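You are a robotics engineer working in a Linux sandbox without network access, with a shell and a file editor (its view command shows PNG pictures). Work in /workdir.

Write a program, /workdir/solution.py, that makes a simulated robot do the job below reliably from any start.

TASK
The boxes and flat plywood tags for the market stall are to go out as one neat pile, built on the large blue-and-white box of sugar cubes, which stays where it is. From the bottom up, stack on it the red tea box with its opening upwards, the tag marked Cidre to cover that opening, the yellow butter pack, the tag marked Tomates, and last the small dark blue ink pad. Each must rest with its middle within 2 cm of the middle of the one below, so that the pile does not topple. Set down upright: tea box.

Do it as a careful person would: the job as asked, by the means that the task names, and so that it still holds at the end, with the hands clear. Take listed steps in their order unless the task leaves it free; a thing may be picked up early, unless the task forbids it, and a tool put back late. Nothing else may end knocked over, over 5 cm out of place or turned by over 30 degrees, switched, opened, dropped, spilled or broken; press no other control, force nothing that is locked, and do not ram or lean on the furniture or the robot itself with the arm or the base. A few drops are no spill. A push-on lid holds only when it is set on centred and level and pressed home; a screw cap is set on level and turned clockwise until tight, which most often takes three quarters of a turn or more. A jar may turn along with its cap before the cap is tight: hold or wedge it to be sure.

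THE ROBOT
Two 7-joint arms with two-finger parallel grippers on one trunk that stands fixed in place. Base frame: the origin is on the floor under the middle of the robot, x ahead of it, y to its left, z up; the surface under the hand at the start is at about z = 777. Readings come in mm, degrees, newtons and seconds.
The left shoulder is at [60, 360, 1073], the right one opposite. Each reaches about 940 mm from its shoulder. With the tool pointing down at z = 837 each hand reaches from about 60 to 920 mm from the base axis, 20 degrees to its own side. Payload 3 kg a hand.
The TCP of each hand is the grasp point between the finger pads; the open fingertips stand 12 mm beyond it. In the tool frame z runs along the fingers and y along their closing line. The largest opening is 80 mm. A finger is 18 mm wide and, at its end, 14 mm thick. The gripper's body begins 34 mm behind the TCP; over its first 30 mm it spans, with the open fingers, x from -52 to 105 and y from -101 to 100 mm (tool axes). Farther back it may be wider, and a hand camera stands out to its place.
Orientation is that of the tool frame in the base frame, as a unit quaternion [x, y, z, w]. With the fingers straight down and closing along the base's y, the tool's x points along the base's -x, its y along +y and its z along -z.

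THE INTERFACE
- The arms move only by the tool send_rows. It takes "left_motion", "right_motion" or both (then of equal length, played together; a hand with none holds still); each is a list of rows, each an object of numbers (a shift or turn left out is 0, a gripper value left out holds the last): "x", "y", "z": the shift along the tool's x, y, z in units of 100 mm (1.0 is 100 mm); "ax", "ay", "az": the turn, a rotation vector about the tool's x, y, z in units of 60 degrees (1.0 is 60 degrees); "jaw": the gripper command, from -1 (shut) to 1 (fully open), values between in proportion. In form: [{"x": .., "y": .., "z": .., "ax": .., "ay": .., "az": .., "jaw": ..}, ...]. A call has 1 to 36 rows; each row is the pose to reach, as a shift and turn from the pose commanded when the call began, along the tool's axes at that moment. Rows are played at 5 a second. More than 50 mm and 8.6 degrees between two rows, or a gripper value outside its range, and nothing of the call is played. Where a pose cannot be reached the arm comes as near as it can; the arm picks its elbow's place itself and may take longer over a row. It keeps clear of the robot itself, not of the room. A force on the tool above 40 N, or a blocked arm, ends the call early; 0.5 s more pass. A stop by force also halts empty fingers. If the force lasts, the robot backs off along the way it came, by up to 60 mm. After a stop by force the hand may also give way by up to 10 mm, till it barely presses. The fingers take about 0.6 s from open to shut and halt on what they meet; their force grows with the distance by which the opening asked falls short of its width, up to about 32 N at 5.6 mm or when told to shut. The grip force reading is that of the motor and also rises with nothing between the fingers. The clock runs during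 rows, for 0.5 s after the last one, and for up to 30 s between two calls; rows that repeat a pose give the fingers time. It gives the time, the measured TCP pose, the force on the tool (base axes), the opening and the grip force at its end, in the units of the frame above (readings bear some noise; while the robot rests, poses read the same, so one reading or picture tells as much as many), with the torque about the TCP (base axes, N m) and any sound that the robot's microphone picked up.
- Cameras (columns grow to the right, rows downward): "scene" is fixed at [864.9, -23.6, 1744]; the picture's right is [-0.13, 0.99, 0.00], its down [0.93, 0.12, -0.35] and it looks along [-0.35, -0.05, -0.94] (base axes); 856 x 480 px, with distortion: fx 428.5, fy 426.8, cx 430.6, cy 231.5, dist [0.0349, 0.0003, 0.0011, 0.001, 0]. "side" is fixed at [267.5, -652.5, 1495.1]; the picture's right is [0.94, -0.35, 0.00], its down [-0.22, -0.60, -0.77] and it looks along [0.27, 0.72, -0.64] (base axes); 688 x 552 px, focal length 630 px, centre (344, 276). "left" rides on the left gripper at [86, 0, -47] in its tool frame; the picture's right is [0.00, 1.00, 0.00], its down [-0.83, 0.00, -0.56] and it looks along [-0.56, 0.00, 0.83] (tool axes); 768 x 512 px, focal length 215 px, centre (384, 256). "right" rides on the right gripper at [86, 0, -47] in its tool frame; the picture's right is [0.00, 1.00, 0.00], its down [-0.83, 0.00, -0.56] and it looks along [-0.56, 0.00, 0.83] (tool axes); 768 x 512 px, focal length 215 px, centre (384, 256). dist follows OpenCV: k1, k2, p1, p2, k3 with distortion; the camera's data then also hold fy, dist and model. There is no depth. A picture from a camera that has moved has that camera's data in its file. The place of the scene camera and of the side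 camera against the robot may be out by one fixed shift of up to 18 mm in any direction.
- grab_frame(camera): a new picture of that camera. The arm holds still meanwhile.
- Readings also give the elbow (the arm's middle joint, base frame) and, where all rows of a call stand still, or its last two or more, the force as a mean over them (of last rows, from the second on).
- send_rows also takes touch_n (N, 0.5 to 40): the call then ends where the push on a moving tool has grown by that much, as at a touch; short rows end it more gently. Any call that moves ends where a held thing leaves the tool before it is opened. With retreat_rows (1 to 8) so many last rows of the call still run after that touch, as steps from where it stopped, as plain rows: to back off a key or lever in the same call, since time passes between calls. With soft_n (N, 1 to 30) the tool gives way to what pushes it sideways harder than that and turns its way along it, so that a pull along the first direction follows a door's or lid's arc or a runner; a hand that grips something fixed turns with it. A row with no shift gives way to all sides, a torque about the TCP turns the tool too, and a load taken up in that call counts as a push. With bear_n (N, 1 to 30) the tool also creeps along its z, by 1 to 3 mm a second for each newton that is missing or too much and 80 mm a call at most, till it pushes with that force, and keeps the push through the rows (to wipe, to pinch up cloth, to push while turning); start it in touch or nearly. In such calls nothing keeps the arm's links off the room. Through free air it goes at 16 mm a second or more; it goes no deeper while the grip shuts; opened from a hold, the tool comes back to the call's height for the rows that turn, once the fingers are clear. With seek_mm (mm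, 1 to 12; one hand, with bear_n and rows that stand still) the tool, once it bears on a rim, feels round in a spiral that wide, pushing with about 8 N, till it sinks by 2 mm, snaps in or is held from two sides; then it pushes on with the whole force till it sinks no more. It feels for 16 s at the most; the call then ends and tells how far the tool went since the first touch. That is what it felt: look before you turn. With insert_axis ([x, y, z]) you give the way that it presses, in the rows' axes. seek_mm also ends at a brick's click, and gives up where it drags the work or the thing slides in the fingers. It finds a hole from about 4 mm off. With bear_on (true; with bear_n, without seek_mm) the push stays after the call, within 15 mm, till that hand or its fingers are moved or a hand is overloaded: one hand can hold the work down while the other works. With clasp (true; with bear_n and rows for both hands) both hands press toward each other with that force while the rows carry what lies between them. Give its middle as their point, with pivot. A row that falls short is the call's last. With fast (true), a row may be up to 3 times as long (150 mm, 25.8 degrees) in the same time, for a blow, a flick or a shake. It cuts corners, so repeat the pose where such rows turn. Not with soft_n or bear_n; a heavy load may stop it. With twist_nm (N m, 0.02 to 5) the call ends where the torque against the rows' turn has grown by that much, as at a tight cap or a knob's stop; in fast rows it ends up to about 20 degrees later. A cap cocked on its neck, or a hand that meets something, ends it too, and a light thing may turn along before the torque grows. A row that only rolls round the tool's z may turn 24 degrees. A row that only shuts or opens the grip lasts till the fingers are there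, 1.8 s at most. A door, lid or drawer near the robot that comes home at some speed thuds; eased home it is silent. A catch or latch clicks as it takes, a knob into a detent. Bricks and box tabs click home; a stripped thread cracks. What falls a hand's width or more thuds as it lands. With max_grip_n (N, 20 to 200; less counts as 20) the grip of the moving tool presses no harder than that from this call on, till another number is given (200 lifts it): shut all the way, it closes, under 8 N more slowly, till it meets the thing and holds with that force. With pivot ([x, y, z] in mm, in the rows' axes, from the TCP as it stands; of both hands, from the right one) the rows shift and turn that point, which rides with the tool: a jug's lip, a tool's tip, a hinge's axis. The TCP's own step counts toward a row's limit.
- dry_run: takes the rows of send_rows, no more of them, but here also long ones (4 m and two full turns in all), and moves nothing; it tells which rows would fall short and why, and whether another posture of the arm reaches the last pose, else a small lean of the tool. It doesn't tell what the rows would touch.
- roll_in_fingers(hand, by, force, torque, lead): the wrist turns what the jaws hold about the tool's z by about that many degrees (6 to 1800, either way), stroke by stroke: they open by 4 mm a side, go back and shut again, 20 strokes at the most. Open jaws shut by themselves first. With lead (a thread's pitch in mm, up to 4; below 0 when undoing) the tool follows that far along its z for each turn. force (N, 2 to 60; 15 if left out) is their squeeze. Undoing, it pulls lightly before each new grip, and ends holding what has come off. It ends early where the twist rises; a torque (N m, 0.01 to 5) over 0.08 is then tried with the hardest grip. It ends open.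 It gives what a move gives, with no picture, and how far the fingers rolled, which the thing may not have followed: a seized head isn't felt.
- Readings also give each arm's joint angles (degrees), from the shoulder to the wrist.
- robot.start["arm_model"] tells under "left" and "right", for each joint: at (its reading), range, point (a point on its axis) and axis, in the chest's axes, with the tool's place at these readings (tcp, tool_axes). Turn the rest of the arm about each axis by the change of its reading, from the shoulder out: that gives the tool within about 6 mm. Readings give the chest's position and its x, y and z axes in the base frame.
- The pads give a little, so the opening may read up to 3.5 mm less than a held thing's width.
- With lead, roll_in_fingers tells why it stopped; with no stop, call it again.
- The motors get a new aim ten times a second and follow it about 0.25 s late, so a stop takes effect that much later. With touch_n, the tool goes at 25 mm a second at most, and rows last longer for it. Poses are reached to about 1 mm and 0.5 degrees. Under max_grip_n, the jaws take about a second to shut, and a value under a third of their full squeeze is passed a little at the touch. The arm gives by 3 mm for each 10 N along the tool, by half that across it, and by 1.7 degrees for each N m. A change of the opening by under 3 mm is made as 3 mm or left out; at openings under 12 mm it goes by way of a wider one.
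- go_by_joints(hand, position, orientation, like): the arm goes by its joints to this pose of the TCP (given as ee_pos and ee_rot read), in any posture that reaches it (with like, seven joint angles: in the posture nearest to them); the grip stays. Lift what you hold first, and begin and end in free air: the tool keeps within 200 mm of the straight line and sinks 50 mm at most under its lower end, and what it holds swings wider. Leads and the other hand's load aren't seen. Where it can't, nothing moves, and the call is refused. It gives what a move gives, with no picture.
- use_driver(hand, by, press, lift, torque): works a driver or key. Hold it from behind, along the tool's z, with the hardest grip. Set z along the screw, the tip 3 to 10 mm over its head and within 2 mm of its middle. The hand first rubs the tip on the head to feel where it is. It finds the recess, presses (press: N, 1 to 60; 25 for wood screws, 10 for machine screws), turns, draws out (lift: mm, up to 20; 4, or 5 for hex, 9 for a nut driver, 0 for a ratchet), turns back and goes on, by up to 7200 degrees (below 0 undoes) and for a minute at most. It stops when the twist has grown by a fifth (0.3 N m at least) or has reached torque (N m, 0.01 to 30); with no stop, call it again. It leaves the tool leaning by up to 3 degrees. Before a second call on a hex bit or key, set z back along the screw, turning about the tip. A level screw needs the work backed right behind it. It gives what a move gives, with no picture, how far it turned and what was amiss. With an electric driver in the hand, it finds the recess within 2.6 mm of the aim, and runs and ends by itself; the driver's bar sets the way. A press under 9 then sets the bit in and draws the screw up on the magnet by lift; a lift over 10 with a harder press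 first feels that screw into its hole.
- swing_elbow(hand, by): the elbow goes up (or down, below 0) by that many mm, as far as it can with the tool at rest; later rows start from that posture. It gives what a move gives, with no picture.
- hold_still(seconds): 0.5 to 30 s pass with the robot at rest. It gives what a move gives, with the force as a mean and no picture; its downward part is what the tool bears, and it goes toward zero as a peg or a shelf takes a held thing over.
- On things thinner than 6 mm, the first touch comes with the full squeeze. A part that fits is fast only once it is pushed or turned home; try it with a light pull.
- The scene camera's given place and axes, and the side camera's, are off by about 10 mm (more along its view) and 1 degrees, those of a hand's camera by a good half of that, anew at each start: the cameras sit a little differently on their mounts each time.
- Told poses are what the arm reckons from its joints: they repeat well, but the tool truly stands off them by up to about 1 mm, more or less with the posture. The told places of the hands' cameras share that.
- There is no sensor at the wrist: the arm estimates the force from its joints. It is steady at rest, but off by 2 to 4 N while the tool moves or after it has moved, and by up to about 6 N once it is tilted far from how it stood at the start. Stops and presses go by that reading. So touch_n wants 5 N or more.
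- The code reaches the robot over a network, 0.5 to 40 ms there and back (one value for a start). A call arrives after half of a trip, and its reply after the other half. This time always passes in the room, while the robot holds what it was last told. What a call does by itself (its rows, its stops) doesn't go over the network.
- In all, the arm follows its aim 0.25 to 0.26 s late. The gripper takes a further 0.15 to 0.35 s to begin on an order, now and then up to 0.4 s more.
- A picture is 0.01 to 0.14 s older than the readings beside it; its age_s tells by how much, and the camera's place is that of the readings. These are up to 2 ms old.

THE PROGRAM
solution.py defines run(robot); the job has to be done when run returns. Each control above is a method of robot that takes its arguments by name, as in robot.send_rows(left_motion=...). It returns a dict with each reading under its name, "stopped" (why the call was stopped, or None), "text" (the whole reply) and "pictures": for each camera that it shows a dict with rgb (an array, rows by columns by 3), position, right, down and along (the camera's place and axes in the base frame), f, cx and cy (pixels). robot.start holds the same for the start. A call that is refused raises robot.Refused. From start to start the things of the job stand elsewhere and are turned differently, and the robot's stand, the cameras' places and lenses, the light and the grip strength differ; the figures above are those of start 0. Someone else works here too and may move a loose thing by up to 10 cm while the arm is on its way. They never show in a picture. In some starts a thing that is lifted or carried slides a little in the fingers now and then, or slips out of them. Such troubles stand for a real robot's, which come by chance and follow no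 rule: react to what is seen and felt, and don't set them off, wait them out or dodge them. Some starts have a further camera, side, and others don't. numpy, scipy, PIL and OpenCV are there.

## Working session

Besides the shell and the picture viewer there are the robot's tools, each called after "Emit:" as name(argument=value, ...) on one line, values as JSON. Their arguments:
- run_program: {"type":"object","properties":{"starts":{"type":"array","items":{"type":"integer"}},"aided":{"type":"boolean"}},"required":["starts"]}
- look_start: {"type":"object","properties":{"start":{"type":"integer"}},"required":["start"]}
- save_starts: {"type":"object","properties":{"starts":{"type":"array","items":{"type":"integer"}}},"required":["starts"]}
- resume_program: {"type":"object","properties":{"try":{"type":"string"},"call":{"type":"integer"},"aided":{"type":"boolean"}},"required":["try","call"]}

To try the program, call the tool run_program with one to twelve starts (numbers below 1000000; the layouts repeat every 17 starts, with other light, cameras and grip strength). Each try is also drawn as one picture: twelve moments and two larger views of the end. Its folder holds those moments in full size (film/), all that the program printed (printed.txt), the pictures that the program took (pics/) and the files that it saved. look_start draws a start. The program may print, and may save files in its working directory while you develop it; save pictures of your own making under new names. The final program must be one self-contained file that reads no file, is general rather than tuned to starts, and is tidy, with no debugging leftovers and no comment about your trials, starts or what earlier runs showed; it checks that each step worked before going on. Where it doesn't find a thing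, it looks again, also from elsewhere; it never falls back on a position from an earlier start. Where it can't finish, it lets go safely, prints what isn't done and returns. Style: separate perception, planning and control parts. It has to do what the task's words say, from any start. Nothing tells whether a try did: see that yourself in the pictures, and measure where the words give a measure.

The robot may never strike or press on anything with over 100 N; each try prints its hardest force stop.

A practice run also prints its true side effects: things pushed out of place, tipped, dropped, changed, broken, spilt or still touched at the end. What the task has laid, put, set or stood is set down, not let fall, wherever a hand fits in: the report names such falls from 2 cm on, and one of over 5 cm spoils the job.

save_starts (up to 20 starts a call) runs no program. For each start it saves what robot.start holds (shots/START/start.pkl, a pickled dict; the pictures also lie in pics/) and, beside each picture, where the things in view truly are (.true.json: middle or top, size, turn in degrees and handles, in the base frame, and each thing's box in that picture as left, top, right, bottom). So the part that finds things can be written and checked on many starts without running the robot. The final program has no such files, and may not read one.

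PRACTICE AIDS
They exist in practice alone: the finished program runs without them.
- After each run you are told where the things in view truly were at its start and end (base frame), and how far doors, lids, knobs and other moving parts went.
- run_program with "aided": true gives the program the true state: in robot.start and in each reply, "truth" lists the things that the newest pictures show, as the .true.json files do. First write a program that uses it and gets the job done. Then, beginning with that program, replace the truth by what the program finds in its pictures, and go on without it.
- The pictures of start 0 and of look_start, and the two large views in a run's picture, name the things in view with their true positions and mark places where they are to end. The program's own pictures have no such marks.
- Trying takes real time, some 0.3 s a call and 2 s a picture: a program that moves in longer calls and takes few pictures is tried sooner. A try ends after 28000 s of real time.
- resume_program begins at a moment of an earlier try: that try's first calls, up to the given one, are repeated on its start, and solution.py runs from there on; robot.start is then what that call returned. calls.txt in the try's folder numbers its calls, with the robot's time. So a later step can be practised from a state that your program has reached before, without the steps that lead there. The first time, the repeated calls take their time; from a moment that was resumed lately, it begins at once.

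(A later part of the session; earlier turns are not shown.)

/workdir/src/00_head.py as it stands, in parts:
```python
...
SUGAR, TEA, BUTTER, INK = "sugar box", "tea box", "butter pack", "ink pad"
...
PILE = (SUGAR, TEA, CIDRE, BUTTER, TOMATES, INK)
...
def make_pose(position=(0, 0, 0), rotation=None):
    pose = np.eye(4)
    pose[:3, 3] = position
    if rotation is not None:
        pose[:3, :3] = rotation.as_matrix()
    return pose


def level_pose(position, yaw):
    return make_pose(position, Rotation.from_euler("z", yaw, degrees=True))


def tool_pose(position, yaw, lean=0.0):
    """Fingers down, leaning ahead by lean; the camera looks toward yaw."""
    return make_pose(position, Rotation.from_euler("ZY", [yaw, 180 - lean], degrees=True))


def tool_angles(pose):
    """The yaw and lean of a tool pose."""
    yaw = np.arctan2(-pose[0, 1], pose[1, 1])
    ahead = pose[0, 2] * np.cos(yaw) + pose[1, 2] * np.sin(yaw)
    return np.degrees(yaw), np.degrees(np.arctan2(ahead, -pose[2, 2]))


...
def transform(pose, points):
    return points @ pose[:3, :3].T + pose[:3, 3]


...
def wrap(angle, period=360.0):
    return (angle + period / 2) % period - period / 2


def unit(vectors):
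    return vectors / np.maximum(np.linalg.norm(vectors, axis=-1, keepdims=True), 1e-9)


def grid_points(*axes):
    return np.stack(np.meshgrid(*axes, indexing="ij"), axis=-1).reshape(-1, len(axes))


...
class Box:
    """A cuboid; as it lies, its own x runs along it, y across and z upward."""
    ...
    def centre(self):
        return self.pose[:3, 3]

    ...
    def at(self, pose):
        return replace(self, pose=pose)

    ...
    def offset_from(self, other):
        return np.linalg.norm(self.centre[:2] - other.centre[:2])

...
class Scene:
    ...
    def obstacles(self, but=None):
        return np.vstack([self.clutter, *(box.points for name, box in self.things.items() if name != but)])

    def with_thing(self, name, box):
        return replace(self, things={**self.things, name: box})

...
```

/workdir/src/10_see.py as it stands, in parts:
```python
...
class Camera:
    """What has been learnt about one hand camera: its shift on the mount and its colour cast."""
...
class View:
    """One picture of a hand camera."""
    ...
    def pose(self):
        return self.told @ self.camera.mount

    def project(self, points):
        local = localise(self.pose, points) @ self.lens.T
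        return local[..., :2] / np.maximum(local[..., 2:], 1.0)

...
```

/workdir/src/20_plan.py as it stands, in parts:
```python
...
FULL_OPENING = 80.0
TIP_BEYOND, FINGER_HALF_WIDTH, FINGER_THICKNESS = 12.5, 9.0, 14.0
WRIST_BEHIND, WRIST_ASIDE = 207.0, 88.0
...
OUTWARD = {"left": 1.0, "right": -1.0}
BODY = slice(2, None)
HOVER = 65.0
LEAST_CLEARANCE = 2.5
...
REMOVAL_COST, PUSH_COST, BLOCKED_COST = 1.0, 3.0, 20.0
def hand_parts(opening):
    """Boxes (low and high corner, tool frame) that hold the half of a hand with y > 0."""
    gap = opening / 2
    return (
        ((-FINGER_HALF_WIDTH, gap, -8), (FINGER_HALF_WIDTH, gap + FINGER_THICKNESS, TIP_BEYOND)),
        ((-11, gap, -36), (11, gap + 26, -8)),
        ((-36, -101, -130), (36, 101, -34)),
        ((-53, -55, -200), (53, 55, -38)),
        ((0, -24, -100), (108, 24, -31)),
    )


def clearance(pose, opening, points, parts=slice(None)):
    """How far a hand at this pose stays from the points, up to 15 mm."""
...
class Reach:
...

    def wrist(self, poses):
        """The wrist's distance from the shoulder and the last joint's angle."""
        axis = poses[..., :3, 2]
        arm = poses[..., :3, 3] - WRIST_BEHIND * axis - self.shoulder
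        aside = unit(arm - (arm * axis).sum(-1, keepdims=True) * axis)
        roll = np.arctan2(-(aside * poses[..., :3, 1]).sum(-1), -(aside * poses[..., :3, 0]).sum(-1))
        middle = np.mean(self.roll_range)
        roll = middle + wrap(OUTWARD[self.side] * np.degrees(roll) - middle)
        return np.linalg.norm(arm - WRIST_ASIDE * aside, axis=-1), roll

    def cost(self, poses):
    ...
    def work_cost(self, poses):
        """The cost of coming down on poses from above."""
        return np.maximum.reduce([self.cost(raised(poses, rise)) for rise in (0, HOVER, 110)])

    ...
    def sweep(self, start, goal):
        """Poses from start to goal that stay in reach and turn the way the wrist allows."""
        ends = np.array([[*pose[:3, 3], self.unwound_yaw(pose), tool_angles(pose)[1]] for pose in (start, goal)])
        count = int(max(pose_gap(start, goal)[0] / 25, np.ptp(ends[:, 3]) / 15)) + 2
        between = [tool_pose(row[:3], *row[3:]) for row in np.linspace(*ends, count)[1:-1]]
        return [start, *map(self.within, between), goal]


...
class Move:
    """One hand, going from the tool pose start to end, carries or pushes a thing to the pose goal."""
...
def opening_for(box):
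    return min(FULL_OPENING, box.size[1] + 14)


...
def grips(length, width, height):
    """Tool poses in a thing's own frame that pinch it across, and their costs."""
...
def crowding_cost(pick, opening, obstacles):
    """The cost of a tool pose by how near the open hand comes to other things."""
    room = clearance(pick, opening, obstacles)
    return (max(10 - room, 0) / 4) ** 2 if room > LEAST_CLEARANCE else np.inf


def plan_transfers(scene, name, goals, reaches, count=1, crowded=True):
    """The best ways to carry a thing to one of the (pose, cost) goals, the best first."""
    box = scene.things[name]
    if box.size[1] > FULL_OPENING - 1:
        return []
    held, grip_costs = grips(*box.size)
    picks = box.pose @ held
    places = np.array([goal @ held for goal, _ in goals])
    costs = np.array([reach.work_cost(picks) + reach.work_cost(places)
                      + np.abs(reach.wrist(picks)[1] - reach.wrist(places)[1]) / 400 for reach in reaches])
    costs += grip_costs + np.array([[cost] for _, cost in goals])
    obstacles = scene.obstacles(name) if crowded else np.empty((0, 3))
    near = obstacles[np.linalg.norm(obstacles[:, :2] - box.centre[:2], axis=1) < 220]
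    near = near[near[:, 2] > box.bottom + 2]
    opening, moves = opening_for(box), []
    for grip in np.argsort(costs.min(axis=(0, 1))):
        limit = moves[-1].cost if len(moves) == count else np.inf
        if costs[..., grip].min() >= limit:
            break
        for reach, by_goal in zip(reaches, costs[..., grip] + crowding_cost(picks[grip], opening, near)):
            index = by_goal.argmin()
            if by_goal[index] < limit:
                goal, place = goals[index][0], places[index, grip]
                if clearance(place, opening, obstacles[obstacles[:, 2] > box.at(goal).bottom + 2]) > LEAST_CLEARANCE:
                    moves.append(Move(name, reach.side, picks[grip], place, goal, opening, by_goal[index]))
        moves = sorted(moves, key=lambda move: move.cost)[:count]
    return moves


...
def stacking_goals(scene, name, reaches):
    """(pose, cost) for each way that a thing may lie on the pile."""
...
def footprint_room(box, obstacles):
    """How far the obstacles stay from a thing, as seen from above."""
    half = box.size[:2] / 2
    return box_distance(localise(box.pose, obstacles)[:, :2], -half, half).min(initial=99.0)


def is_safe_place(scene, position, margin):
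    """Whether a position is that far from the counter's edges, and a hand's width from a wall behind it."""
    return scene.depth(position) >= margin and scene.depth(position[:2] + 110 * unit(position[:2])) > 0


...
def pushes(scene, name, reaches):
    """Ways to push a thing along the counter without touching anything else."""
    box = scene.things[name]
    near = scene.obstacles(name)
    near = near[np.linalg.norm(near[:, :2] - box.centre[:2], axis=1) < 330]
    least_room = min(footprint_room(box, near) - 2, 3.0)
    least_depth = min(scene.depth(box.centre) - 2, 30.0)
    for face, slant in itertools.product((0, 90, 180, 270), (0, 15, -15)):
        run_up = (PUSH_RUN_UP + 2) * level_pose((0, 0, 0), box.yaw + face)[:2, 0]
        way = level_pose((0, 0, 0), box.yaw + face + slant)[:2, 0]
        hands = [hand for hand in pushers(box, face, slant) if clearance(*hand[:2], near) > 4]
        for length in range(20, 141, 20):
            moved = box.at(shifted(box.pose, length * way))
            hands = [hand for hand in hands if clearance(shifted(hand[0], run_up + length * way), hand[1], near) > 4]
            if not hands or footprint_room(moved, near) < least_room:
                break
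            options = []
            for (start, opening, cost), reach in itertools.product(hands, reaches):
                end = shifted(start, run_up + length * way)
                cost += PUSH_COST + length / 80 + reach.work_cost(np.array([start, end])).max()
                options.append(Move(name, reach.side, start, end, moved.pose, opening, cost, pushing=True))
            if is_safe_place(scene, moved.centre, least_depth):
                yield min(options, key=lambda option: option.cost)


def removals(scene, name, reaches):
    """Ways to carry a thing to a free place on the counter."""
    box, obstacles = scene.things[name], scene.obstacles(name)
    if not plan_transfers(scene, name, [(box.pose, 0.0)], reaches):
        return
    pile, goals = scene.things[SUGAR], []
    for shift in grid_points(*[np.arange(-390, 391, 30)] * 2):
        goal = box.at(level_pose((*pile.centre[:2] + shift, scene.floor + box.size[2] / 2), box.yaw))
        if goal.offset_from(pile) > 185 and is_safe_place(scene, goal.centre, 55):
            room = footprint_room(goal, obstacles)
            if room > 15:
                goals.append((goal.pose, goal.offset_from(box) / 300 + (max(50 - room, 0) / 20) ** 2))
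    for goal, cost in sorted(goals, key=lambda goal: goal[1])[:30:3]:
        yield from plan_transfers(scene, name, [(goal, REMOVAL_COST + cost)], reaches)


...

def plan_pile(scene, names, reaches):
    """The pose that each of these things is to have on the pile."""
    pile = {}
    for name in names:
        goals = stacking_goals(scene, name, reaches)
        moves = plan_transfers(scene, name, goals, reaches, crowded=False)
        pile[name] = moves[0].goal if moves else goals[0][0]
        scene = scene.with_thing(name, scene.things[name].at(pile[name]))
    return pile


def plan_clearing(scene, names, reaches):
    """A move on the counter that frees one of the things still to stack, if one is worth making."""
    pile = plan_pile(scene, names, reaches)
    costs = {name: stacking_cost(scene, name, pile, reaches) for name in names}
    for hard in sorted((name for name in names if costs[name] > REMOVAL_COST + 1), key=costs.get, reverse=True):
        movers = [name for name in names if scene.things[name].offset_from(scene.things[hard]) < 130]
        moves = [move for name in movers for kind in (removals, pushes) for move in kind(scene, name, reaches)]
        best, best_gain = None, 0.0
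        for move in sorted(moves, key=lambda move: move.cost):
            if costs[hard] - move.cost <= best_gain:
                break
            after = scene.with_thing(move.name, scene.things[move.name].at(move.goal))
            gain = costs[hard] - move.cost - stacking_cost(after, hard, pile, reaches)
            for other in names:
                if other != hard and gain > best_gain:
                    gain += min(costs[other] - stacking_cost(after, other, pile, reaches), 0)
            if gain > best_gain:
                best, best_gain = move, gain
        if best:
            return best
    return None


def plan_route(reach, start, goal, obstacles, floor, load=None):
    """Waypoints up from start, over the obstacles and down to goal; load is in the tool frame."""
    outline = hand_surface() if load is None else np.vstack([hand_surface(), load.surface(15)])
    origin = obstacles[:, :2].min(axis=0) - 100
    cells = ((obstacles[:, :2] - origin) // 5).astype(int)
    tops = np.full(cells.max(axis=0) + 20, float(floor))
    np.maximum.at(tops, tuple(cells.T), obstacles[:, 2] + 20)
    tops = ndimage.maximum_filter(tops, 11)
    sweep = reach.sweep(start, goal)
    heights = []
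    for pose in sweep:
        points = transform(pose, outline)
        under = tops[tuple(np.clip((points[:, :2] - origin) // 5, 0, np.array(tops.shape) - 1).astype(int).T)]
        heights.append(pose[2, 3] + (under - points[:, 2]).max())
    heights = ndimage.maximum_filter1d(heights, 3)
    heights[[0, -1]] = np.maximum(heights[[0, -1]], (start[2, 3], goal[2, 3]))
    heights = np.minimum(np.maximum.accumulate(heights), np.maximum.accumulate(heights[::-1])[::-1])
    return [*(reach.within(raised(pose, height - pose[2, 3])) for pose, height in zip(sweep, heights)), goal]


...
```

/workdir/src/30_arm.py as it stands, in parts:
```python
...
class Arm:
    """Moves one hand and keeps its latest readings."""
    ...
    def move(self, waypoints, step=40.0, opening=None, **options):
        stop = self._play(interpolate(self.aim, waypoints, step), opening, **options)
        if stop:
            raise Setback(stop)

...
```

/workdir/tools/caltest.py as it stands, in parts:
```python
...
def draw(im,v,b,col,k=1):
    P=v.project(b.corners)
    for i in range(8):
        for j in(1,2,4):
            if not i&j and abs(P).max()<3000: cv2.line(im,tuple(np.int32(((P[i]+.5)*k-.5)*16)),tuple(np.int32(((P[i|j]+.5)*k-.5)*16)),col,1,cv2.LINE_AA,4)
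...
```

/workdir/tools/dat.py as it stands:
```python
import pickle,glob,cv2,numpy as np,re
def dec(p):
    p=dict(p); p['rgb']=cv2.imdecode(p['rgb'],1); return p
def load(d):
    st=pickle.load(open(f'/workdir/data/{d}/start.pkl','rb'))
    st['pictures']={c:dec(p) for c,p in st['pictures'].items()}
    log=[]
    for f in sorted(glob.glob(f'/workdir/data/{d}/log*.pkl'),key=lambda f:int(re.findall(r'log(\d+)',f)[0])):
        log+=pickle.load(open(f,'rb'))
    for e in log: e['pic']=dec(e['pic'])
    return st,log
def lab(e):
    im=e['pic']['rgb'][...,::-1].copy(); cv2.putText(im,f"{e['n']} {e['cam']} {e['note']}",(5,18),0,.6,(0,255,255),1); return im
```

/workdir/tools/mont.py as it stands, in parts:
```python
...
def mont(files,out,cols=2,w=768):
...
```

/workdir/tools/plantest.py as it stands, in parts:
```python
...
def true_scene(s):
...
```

View /workdir/viz/m.png

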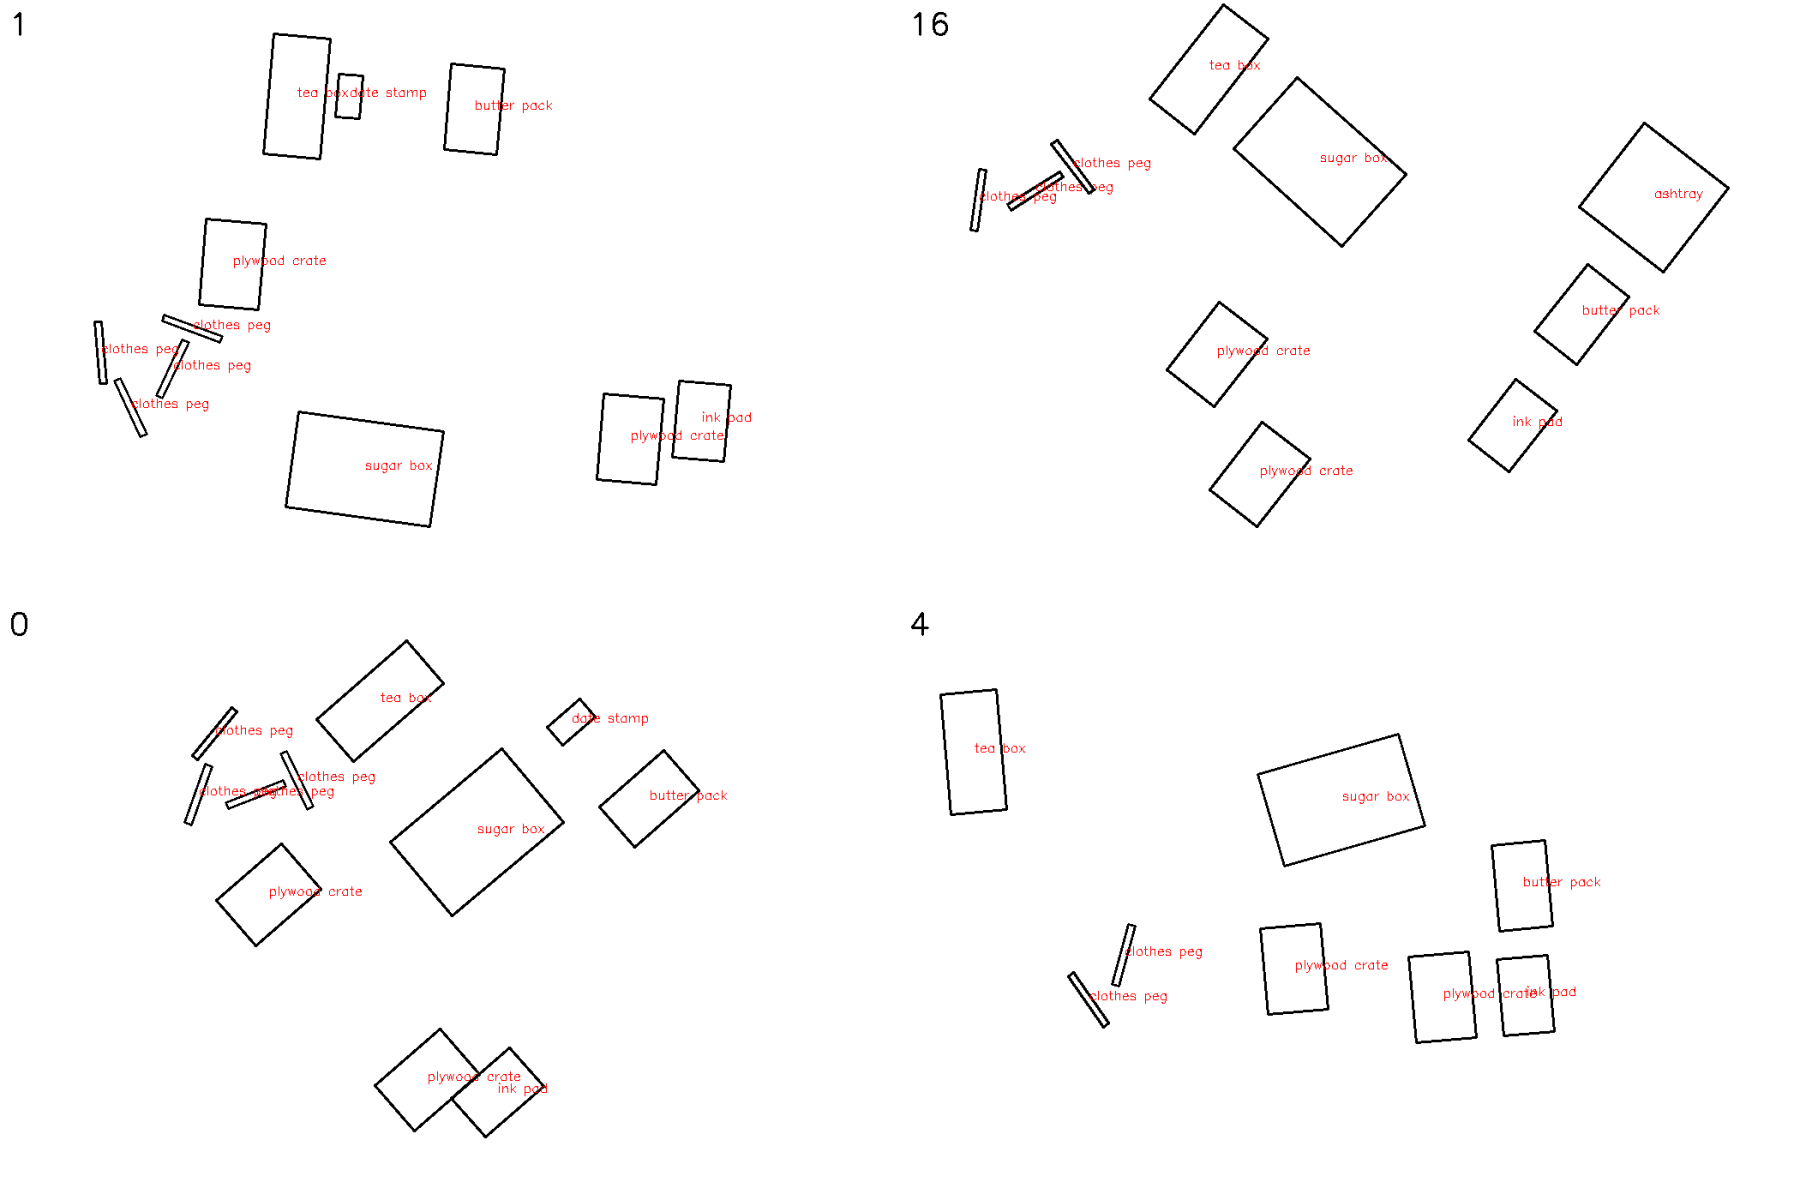

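```bash
cd /workdir && cat > /tmp/t.py <<'EOF'
import sys; sys.path.insert(0,'tools')
from plantest import *
for s,hard in((3,INK),(6,BUTTER)):
    sc,re=true_scene(s); b=sc.things[hard]; print(b.centre,b.yaw,sc.things[SUGAR].centre,sc.things[SUGAR].yaw)
    held,c=grips(*b.size); obs=sc.obstacles(hard)
    rows=[]
    for h,k in zip(held,c):
        p=b.pose@h; r=clearance(p,opening_for(b),obs)
        if r>0: rows.append((round(k,1),h[:3,3].round().tolist(),np.round(tool_angles(h)).tolist(),round(r,1),[(np.round(x.wrist(p)).tolist(),round(float(x.work_cost(p)),1)) for x in re]))
    for r in sorted(rows)[:8]: print(r)
    print(plan_transfers(sc,hard,[(b.pose,0.)],re)[:1] and 'ok')
EOF
python3 /tmp/t.py
```

```text
[ 382. -298.  778.] -46.99999999999999 [ 499. -184.  798.] 68.00000000000001
(np.float64(3.1), [-29.0, 0.0, 14.0], [-0.0, 16.0], np.float64(0.8), [([575.0, 21.0], 0.0), ([222.0, 77.0], inf)])
(np.float64(3.1), [-29.0, 0.0, 14.0], [180.0, -16.0], np.float64(0.8), [([575.0, -159.0], 1.3), ([222.0, -103.0], inf)])
(np.float64(3.9), [-29.0, 0.0, 15.0], [180.0, -24.0], np.float64(2.0), [([558.0, -157.0], 1.3), ([219.0, -94.0], inf)])
(np.float64(4.7), [-29.0, 0.0, 12.0], [180.0, -32.0], np.float64(0.5), [([546.0, -153.0], 1.2), ([221.0, -85.0], inf)])
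(np.float64(5.0), [-29.0, 0.0, 15.0], [180.0, -32.0], np.float64(3.5), [([545.0, -153.0], 1.2), ([219.0, -85.0], inf)])
ok
[ 664. -156.  791.] -42.0 [789. -92. 798.] -130.0
(np.float64(0.5), [-16.0, 0.0, 0.0], [-0.0, 0.0], np.float64(0.5), [([694.0, -2.0], 0.7), ([547.0, 62.0], 0.0)])
(np.float64(0.5), [-16.0, 0.0, 0.0], [180.0, 0.0], np.float64(0.5), [([694.0, -182.0], 2.9), ([547.0, -118.0], 0.4)])
(np.float64(0.7), [-16.0, 0.0, 2.0], [-0.0, 8.0], np.float64(2.4), [([668.0, -2.0], 0.0), ([535.0, 65.0], 0.0)])
(np.float64(0.7), [-16.0, 0.0, 2.0], [180.0, -8.0], np.float64(2.4), [([668.0, -182.0], 2.2), ([535.0, -115.0], 0.4)])
(np.float64(0.8), [-16.0, 0.0, 6.0], [-0.0, 0.0], np.float64(1.5), [([694.0, -2.0], 0.7), ([546.0, 62.0], 0.0)])
(np.float64(0.8), [-16.0, 0.0, 6.0], [180.0, 0.0], np.float64(1.5), [([694.0, -182.0], 2.9), ([546.0, -118.0], 0.4)])
(np.float64(1.0), [-16.0, 0.0, 8.0], [-0.0, 8.0], np.float64(2.4), [([667.0, -2.0], 0.0), ([534.0, 65.0], 0.0)])
(np.float64(1.0), [-16.0, 0.0, 8.0], [180.0, -8.0], np.float64(2.4), [([667.0, -182.0], 2.2), ([534.0, -115.0], 0.4)])
ok
```

```bash
cd /workdir && cat src/00_head.py src/20_plan.py src/30_arm.py > solution.py && cat >> solution.py <<'EOF'
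import pickle
def run(robot):
    L,R=Arm(robot,'left'),Arm(robot,'right')
    out=[]
    # right camera looks horizontally toward +y
    R.move(R.reach.sweep(R.aim,tool_pose((480,-160,1130),90,56)))
    for yaw in (0,90,45,180,-90):
        L.move(L.reach.sweep(L.aim,tool_pose((480,60,1050),yaw,0)))
        robot.hold_still(seconds=0.5)
        p=robot.grab_frame(camera='right')['pictures']['right']
        out.append((p,L.pose,R.pose))
    pickle.dump(out,open('hand.pkl','wb'))
EOF
```

```text
(no output)
```

Emit:
run_program(starts=[16], aided=true)

```text
start 16: the program ran to its end; ended at 25 s after 17 calls; force stops 0; side effects: none; picture: runs/006_start16/film.png
truly, at the start (base frame, mm): tea box middle [926.0, 107.0, 808.0], turned -38.0 degrees; sugar box middle [818.0, -22.0, 796.0], turned -132.0 degrees; plywood crate tag middle [593.0, 98.0, 770.0], turned -38.0 degrees; butter pack middle [640.0, -328.0, 789.0], turned -38.0 degrees; plywood crate tag middle [453.0, 48.0, 770.0], turned -38.0 degrees; ink pad middle [510.0, -247.0, 776.0], turned -38.0 degrees; brown door handle middle [660.0, -664.0, 1040.0], turned to -0.0 degrees (shut 0.0, open 35.0); ashtray middle [776.0, -412.0, 813.0], turned -38.0 degrees; clothes peg jaw middle [776.0, 306.0, 774.0], turned to -0.0 degrees (shut 0.0, open 17.0); clothes peg middle [784.0, 310.0, 774.0], turned -58.0 degrees; clothes peg middle [812.0, 266.0, 774.0], turned 37.0 degrees; clothes peg jaw middle [817.0, 258.0, 774.0], turned to -0.0 degrees (shut 0.0, open 17.0); clothes peg jaw middle [771.0, 367.0, 774.0], turned to -0.0 degrees (shut 0.0, open 17.0); clothes peg middle [773.0, 376.0, 774.0], turned -8.0 degrees
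truly, at the end (base frame, mm): tea box middle [926.0, 107.0, 808.0], turned -38.0 degrees; sugar box middle [818.0, -22.0, 796.0], turned -132.0 degrees; plywood crate tag middle [593.0, 98.0, 770.0], turned -38.0 degrees; butter pack middle [640.0, -328.0, 789.0], turned -38.0 degrees; plywood crate tag middle [453.0, 48.0, 770.0], turned -38.0 degrees; ink pad middle [510.0, -247.0, 776.0], turned -38.0 degrees
truly, parts that move: brown door handle turns from 0 (shut) to 35 (open) degrees: -0 at the start, -0 to -0 on the way, -0 at the end; clothes peg jaw turns from 0 (shut) to 17 (open) degrees: -0 at the start, -0 to -0 on the way, -0 at the end; clothes peg jaw turns from 0 (shut) to 17 (open) degrees: -0 at the start, -0 to -0 on the way, -0 at the end; clothes peg jaw turns from 0 (shut) to 17 (open) degrees: -0 at the start, -0 to -0 on the way, -0 at the end
```

```bash
cd /workdir && cat > /tmp/t.py <<'EOF'
import sys; sys.path.insert(0,'tools')
from caltest import *
exec(open('src/20_plan.py').read())
out=pickle.load(open('runs/006_start16/hand.pkl','rb'))
cam=Camera(make_pose([-0.39,-3.9,-3.72],Rotation.from_rotvec([-0.04,0.07,0.54],degrees=True)),1)
ims=[]
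for p,L,R in out[:4]:
    v=View(p,cam,R,80); k=4; im=cv2.resize(v.rgb[...,::-1],None,fx=k,fy=k,interpolation=cv2.INTER_CUBIC)
    for lo,hi in hand_parts(80):
        for s in (1,-1):
            draw(im,v,Box(L@make_pose(np.add(lo,hi)/2*(1,s,1)),np.subtract(hi,lo)),(0,255,0),k)
    c=v.project(transform(L,np.array([0,0,-60.])))*k
    x,y=int(c[0]),int(c[1]); ims.append(im[max(y-330,0):y+330,x-495:x+495][::-1,::-1].copy())
mont(ims,'viz/m.png',2,900)
EOF
python3 /tmp/t.py; cp runs/006_start16/hand.pkl data/
```

```text
(no output)
```

View /workdir/viz/m.png

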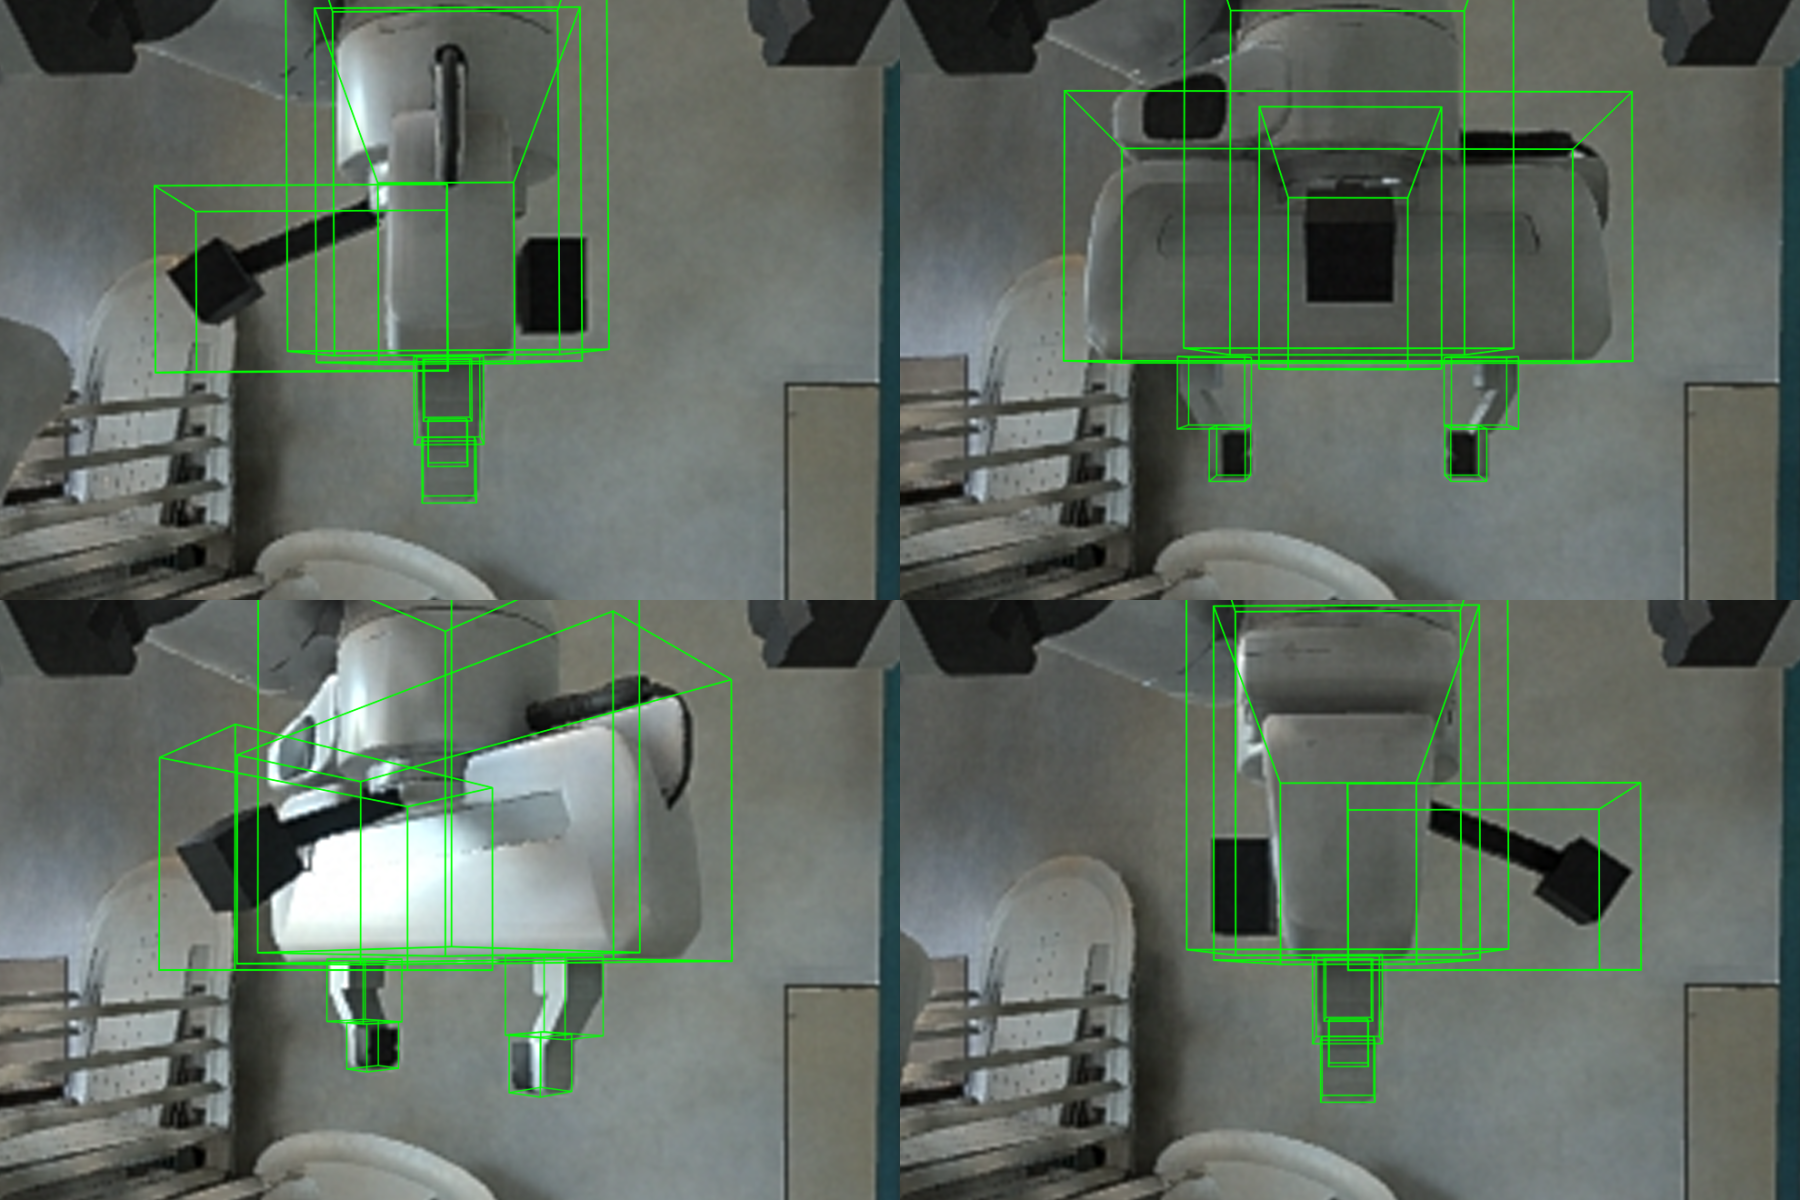

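```bash
cd /workdir && python3 - <<'EOF'
p=open('src/20_plan.py').read()
p=p.replace('''        ((-11, gap, -36), (11, gap + 26, -8)),
        ((-36, -101, -130), (36, 101, -34)),
        ((-53, -55, -200), (53, 55, -38)),
        ((0, -24, -100), (108, 24, -31)),
''','''        ((-10, gap, -16), (10, gap + 20, -8)),
        ((-11, gap, -36), (11, gap + 26, -16)),
        ((-23, -101, -60), (23, 101, -34)),
        ((-33, -104, -140), (33, 104, -60)),
        ((-55, -90, -230), (55, 90, -100)),
        ((-53, -24, -100), (0, 24, -42)),
        ((0, -18, -100), (106, 18, -45)),
''').replace('BODY = slice(2, None)','BODY = slice(3, None)')
open('src/20_plan.py','w').write(p)
EOF
sed -i 's/out\[:4\]/out[3:]/' /tmp/t.py; python3 /tmp/t.py
```

```text
(no output)
```

View /workdir/viz/m.png

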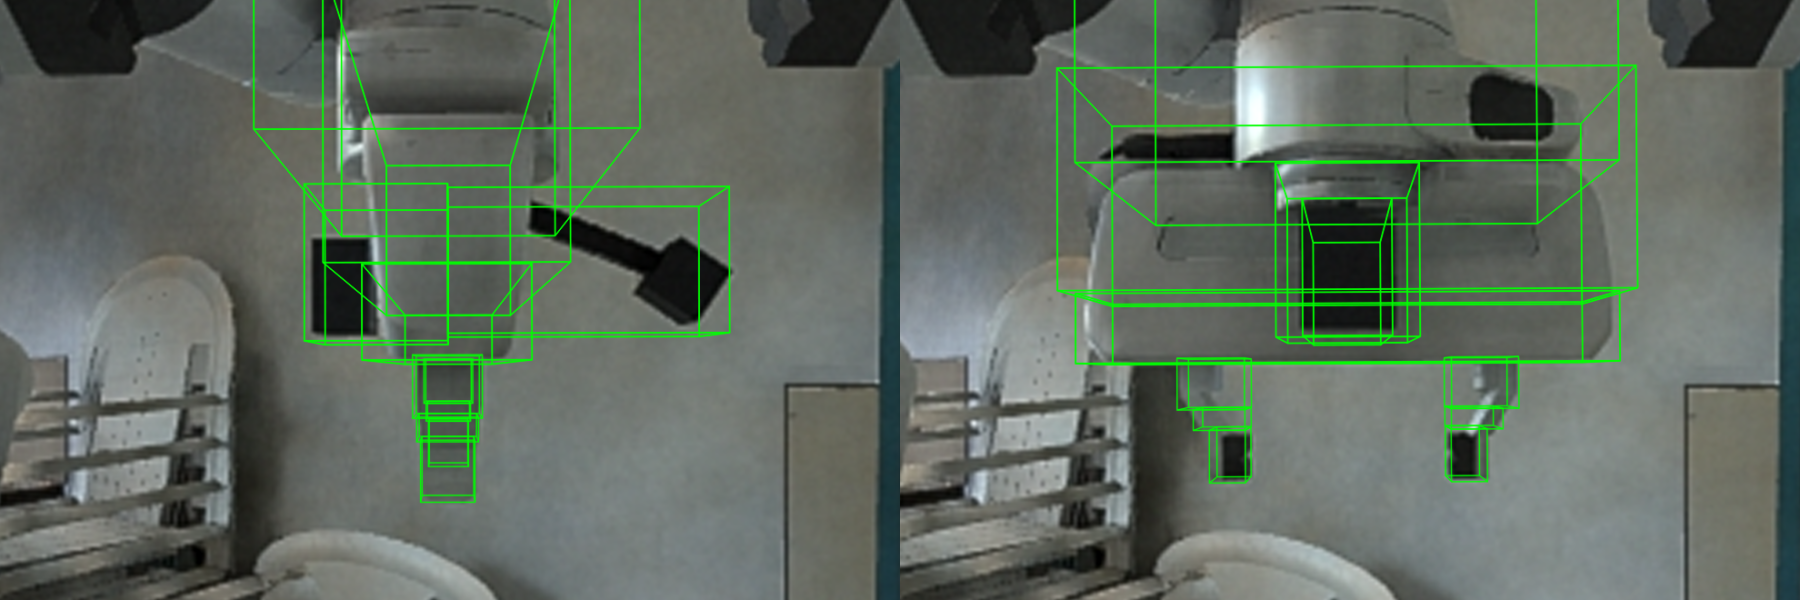

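```bash
cd /workdir && python3 - <<'EOF'
p=open('src/20_plan.py').read()
p=p.replace('''        ((-53, -24, -100), (0, 24, -42)),
        ((0, -18, -100), (106, 18, -45)),
''','''        ((-53, -18, -100), (107, 18, -42)),
''')
p=p.replace('''    def wrist(self, poses):
        """The wrist's distance from the shoulder and the last joint's angle."""
        axis = poses[..., :3, 2]
        arm = poses[..., :3, 3] - WRIST_BEHIND * axis - self.shoulder
        aside = unit(arm - (arm * axis).sum(-1, keepdims=True) * axis)
        roll = np.arctan2(-(aside * poses[..., :3, 1]).sum(-1), -(aside * poses[..., :3, 0]).sum(-1))
        middle = np.mean(self.roll_range)
        roll = middle + wrap(OUTWARD[self.side] * np.degrees(roll) - middle)
        return np.linalg.norm(arm - WRIST_ASIDE * aside, axis=-1), roll
''','''    def _wrist_offsets(self, poses):
        """From the shoulder to the wrist, and the direction from there to the tool's axis."""
        axis = poses[..., :3, 2]
        arm = poses[..., :3, 3] - WRIST_BEHIND * axis - self.shoulder
        aside = unit(arm - (arm * axis).sum(-1, keepdims=True) * axis)
        return arm - WRIST_ASIDE * aside, aside

    def wrist(self, poses):
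        """The wrist's distance from the shoulder and the last joint's angle."""
        arm, aside = self._wrist_offsets(poses)
        roll = np.arctan2(-(aside * poses[..., :3, 1]).sum(-1), -(aside * poses[..., :3, 0]).sum(-1))
        middle = np.mean(self.roll_range)
        return np.linalg.norm(arm, axis=-1), middle + wrap(OUTWARD[self.side] * np.degrees(roll) - middle)

    def wrist_underside(self, pose):
        """Points of a level plate that the wrist's housings stay above."""
        plate = grid_points(np.arange(-120, 121, 40), np.arange(-120, 121, 40), (-60,))
        return self.shoulder + self._wrist_offsets(pose)[0] + plate[np.hypot(*plate.T[:2]) < 130]
''')
p=p.replace('''                if clearance(place, opening, obstacles[obstacles[:, 2] > box.at(goal).bottom + 2]) > LEAST_CLEARANCE:
''','''                room = clearance(place, opening, obstacles[obstacles[:, 2] > box.at(goal).bottom + 2])
                if room > LEAST_CLEARANCE and wrist_is_clear(reach, (picks[grip], place), obstacles):
''')
p=p.replace('''def plan_transfers(''','''def wrist_is_clear(reach, poses, obstacles):
    for plate in map(reach.wrist_underside, poses):
        high = obstacles[obstacles[:, 2] > plate[0, 2]]
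        if (np.linalg.norm(high[:, None, :2] - plate[:, :2], axis=-1) < 20).any():
            return False
    return True


def plan_transfers(''',1)
a=p.index('def removals'); b=p.index('def plan_pile')
p=p[:a]+'''def removals(scene, name, pile, reaches):
    """Ways to carry a thing to a place on the counter where it is easy to take later."""
    box = scene.things[name]
    if not plan_transfers(scene, name, [(box.pose, 0.0)], reaches):
        return
    now, later = scene.obstacles(name), outlook(scene, name, pile).obstacles(name)
    middle_grip = tool_pose((0, 0, TIP_BEYOND - box.size[2] / 2), 0)
    goals = []
    for shift in grid_points(*[np.arange(-400, 401, 25)] * 2):
        goal = box.at(level_pose((*box.centre[:2] + shift, scene.floor + box.size[2] / 2), box.yaw))
        if is_safe_place(scene, goal.centre, 45) and (room := footprint_room(goal, now)) > 10:
            cost = goal.offset_from(box) / 300 + (max(40 - room, 0) / 25) ** 2
            goals.append((goal.pose, cost + crowding_cost(goal.pose @ middle_grip, FULL_OPENING, later)))
    for goal in sorted(goals, key=lambda goal: goal[1])[:30:3]:
        for move in plan_transfers(scene, name, [goal], reaches):
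            yield replace(move, cost=REMOVAL_COST + move.cost / 2)


def outlook(scene, name, pile):
    """The scene when a thing's turn comes; pile holds the poses planned for it and the others."""
    for earlier in itertools.takewhile(lambda other: other != name, pile):
        scene = scene.with_thing(earlier, scene.things[earlier].at(pile[earlier]))
    return scene


def stacking_cost(scene, name, pile, reaches):
    goals = [(pile[name] @ level_pose((0, 0, 0), turn), 0.0) for turn in (0, 180)]
    moves = plan_transfers(outlook(scene, name, pile), name, goals, reaches)
    return min([move.cost for move in moves] + [BLOCKED_COST])


'''+p[b:]
p=p.replace('''        moves = [move for name in movers for kind in (removals, pushes) for move in kind(scene, name, reaches)]
''','''        moves = [move for name in movers
                 for move in (*removals(scene, name, pile, reaches), *pushes(scene, name, reaches))]
''')
p=p.replace('''                options.append(Move(name, reach.side, start, end, moved.pose, opening, cost, pushing=True))
            if is_safe_place(scene, moved.centre, least_depth):''','''                if wrist_is_clear(reach, (start, end), near):
                    options.append(Move(name, reach.side, start, end, moved.pose, opening, cost, pushing=True))
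            if options and is_safe_place(scene, moved.centre, least_depth):''')
p=p.replace("        points = transform(pose, outline)\n","        points = np.vstack([transform(pose, outline), reach.wrist_underside(pose)])\n")
open('src/20_plan.py','w').write(p)
EOF
python3 tools/plantest.py
```

```text
0 tea:l c3.8 g-22 l24 r0 | Cid:r c0.8 g-16 l0 r0 | but:r c0.1 g0 l0 r0 | Tom:r c0.7 g0 l0 r0 | ink:r c0.2 g0 l0 r0
1 [move ink pad [125. 100.] c2.5 1s] | tea:l c8.6 g-45 l8 r0 | Cid:l c1.9 g8 l0 r0 | but:l c1.1 g0 l-16 r0 | Tom:l c1.4 g8 l0 r0 | ink:l c0.7 g0 l-8 r0
2 tea:r c1.6 g0 l0 r0 | Cid:r c0.9 g16 l0 r0 | but:r c0.1 g0 l0 r0 | Tom:r c0.6 g0 l0 r0 | ink:r c0.3 g0 l0 r0
3 tea:r c1.8 g0 l8 r0 | Cid:l c0.3 g-8 l0 r-0 | but:r c0.2 g0 l0 r0 | Tom:l c2.3 g-32 l0 r0 | ink:l c14.1 g-29 l-32 r-15
4 [move tea box [ -75. -125.] c3.7 1s] | tea:l c4.1 g0 l0 r0 | Cid:l c1.9 g8 l-6 r0 | but:l c0.3 g0 l0 r0 | Tom:l c0.3 g0 l0 r0 | ink:l c1.3 g7 l-16 r0
5 [push tag Tomates [ 28. -29.] c3.5 2s] | [move tea box [-200. -225.] c3.9 1s] | tea:r c0.8 g0 l0 r0 | Cid:r c0.8 g-16 l0 r0 | but:r c0.1 g0 l0 r0 | Tom:r c0.6 g-8 l0 r0 | ink:r c0.2 g0 l0 r0
6 [move ink pad [ 250. -200.] c3.3 2s] | tea:l c12.7 g-22 l24 r-45 2s | Cid:r c1.6 g-8 l6 r0 | [move butter pack [-75.  75.] c3.7 1s] | but:r c0.6 g-8 l8 r0 | Tom:r c1.6 g-8 l6 r0 | ink:r c0.8 g0 l8 r0
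7 [move ink pad [  0. 150.] c2.8 1s] | tea:l c3.9 g-22 l16 r0 | Cid:l c1.4 g-8 l6 r0 | but:r c0.6 g0 l-8 r0 | Tom:r c0.3 g0 l0 r0 | ink:r c0.1 g0 l0 r0
8 tea:r c2.5 g-11 l8 r0 | Cid:r c0.4 g0 l0 r0 | but:r c0.2 g0 l0 r0 | Tom:r c0.5 g-8 l0 r0 | ink:r c0.5 g0 l0 r0
9 [move butter pack [-25. 350.] c2.3 1s] | tea:l c1.0 g0 l0 r0 | Cid:l c0.4 g8 l0 r0 | but:l c0.2 g0 l0 r0 | Tom:l c0.2 g0 l0 r0 | ink:l c0.1 g0 l0 r0
10 [move tag Tomates [-100.    0.] c1.7 1s] | tea:l c1.8 g0 l0 r-0 | Cid:l c1.2 g8 l0 r0 | but:l c0.2 g0 l0 r0 | Tom:l c0.1 g0 l0 r0 | ink:l c0.2 g0 l0 r0
11 tea:l c1.8 g0 l8 r0 | Cid:l c1.8 g-24 l0 r0 | but:l c0.6 g-8 l8 r0 | Tom:l c1.3 g8 l-6 r0 | ink:l c0.0 g0 l0 r0
12 [push tag Cidre [119.  13.] c4.5 2s] | [move butter pack [-50. 325.] c1.9 1s] | [move ink pad [100.  50.] c1.3 1s] | tea:l c3.2 g0 l0 r0 | Cid:l c0.3 g0 l0 r0 | but:l c0.0 g0 l0 r0 | Tom:l c1.7 g8 l-6 r0 | ink:l c1.0 g7 l-16 r0
13 tea:l c2.6 g0 l0 r0 | Cid:l c1.5 g8 l-6 r0 | but:l c0.1 g0 l0 r0 | Tom:l c0.0 g0 l0 r0 | ink:l c1.0 g0 l-16 r0
14 tea:l c1.6 g-11 l16 r-0 | Cid:r c0.1 g0 l0 r0 | but:r c0.8 g8 l-16 r0 | Tom:r c0.1 g0 l0 r0 | ink:r c0.5 g7 l-8 r0
15 tea:l c2.6 g0 l0 r0 | Cid:l c0.3 g0 l0 r0 | but:l c1.5 g-16 l16 r0 | Tom:l c1.6 g8 l0 r0 | ink:l c0.2 g0 l0 r0
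16 [move tea box [-275. -250.] c4.1 1s] | tea:r c16.7 g-11 l16 r0 3s | Cid:r c5.0 g-16 l12 r0 2s | but:r c2.0 g-8 l16 r0 | Tom:r c5.9 g24 l12 r0 | ink:r c2.2 g-7 l24 r0
```

```bash
cd /workdir && python3 - <<'EOF'
p=open('src/20_plan.py').read()
p=p.replace('''    for goal in sorted(goals, key=lambda goal: goal[1])[:30:3]:
        for move in plan_transfers(scene, name, [goal], reaches):
''','''    goals.sort(key=lambda goal: goal[1])
    for first, last in itertools.pairwise((0, 1, 3, 6, 10, 16, 25, 40, 70, 140)):
        for move in plan_transfers(scene, name, goals[first:last], reaches):
''').replace("    if box.size[1] > FULL_OPENING - 1:\n","    if not goals or box.size[1] > FULL_OPENING - 1:\n")
open('src/20_plan.py','w').write(p)
EOF
python3 tools/plantest.py 3; cat > /tmp/t.py <<'EOF'
import sys; sys.path.insert(0,'tools')
from plantest import *
for s,hard in((3,INK),):
    sc,re=true_scene(s); names=list(PILE[1:]); pile=plan_pile(sc,names,re)
    print(s,hard,{n:round(stacking_cost(sc,n,pile,re),1) for n in names})
    n=hard
    ms=sorted(removals(sc,n,pile,re),key=lambda m:m.cost)
    print('  ',n,len(ms),[((m.goal[:2,3]-sc.things[n].centre[:2]).round().tolist(),round(float(m.cost),1),round(float(stacking_cost(sc.with_thing(n,sc.things[n].at(m.goal)),hard,pile,re)),1)) for m in ms[:15]])
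    b=sc.things[hard]
    held,c=grips(*b.size); obs=sc.obstacles(hard)
    rows=[]
    for h,k in zip(held,c):
        p=b.pose@h; r=clearance(p,opening_for(b),obs)
        if r>0: rows.append((round(k,1),h[:3,3].round().tolist(),np.round(tool_angles(h)).tolist(),round(r,1),[(np.round(x.wrist(p)).tolist(),round(float(x.work_cost(p)),1)) for x in re]))
    for r in sorted(rows)[:8]: print(r)
EOF
python3 /tmp/t.py
```

```text
3 tea:r c1.8 g0 l8 r0 | Cid:l c0.3 g-8 l0 r-0 | but:r c0.2 g0 l0 r0 | Tom:l c2.3 g-32 l0 r0 | ink:l c14.1 g-29 l-32 r-15
3 ink pad {'tea box': np.float64(1.0), 'tag Cidre': np.float64(0.3), 'butter pack': np.float64(0.2), 'tag Tomates': np.float64(2.3), 'ink pad': 20.0}
   ink pad 0 []
(np.float64(3.1), [-29.0, 0.0, 14.0], [-0.0, 16.0], np.float64(0.8), [([575.0, 21.0], 0.0), ([222.0, 77.0], inf)])
(np.float64(3.1), [-29.0, 0.0, 14.0], [180.0, -16.0], np.float64(0.8), [([575.0, -159.0], 1.3), ([222.0, -103.0], inf)])
(np.float64(3.9), [-29.0, 0.0, 15.0], [-0.0, 24.0], np.float64(2.0), [([558.0, 23.0], 0.0), ([219.0, 86.0], inf)])
(np.float64(3.9), [-29.0, 0.0, 15.0], [180.0, -24.0], np.float64(2.0), [([558.0, -157.0], 1.3), ([219.0, -94.0], inf)])
(np.float64(4.7), [-29.0, 0.0, 12.0], [180.0, -32.0], np.float64(0.5), [([546.0, -153.0], 1.2), ([221.0, -85.0], inf)])
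(np.float64(5.0), [-29.0, 0.0, 15.0], [180.0, -32.0], np.float64(3.5), [([545.0, -153.0], 1.2), ([219.0, -85.0], inf)])
```

```bash
cd /workdir && cat >> /tmp/t.py <<'EOF'
print(len(plan_transfers(sc,n,[(b.pose,0.)],re)))
p=b.pose@held[[i for i,h in enumerate(held) if clearance(b.pose@h,74,obs)>2.5][0]]
print(re[0].wrist_underside(p).mean(0), wrist_is_clear(re[0],[p],obs), sc.things[TEA].centre)
m=plan_transfers(outlook(sc,n,pile),n,stacking_goals(outlook(sc,n,pile),n,re),re)[0]
print(re[0].wrist(m.start),re[0].wrist(m.end))
print(sc.outline.round().tolist())
print(sum(is_safe_place(sc,b.centre[:2]+s,45) for s in grid_points(*[np.arange(-400, 401, 25)] * 2)))
EOF
python3 /tmp/t.py | tail -5
```

```text
1
[ 271.15362003 -120.92946349  867.29643605] True [ 801. -101.  810.]
(np.float64(545.0538910906358), np.float64(-153.18783108357414)) (np.float64(665.2323324911243), np.float64(-71.82398608334773))
[[841.0, -101.0], [836.0, -82.0], [782.0, 100.0], [769.0, 115.0], [750.0, 121.0], [678.0, 138.0], [658.0, 134.0], [420.0, -6.0], [405.0, -18.0], [397.0, -36.0], [342.0, -292.0], [345.0, -312.0], [356.0, -328.0], [374.0, -337.0], [628.0, -436.0], [647.0, -435.0], [664.0, -425.0], [674.0, -408.0], [839.0, -112.0]]
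150
```

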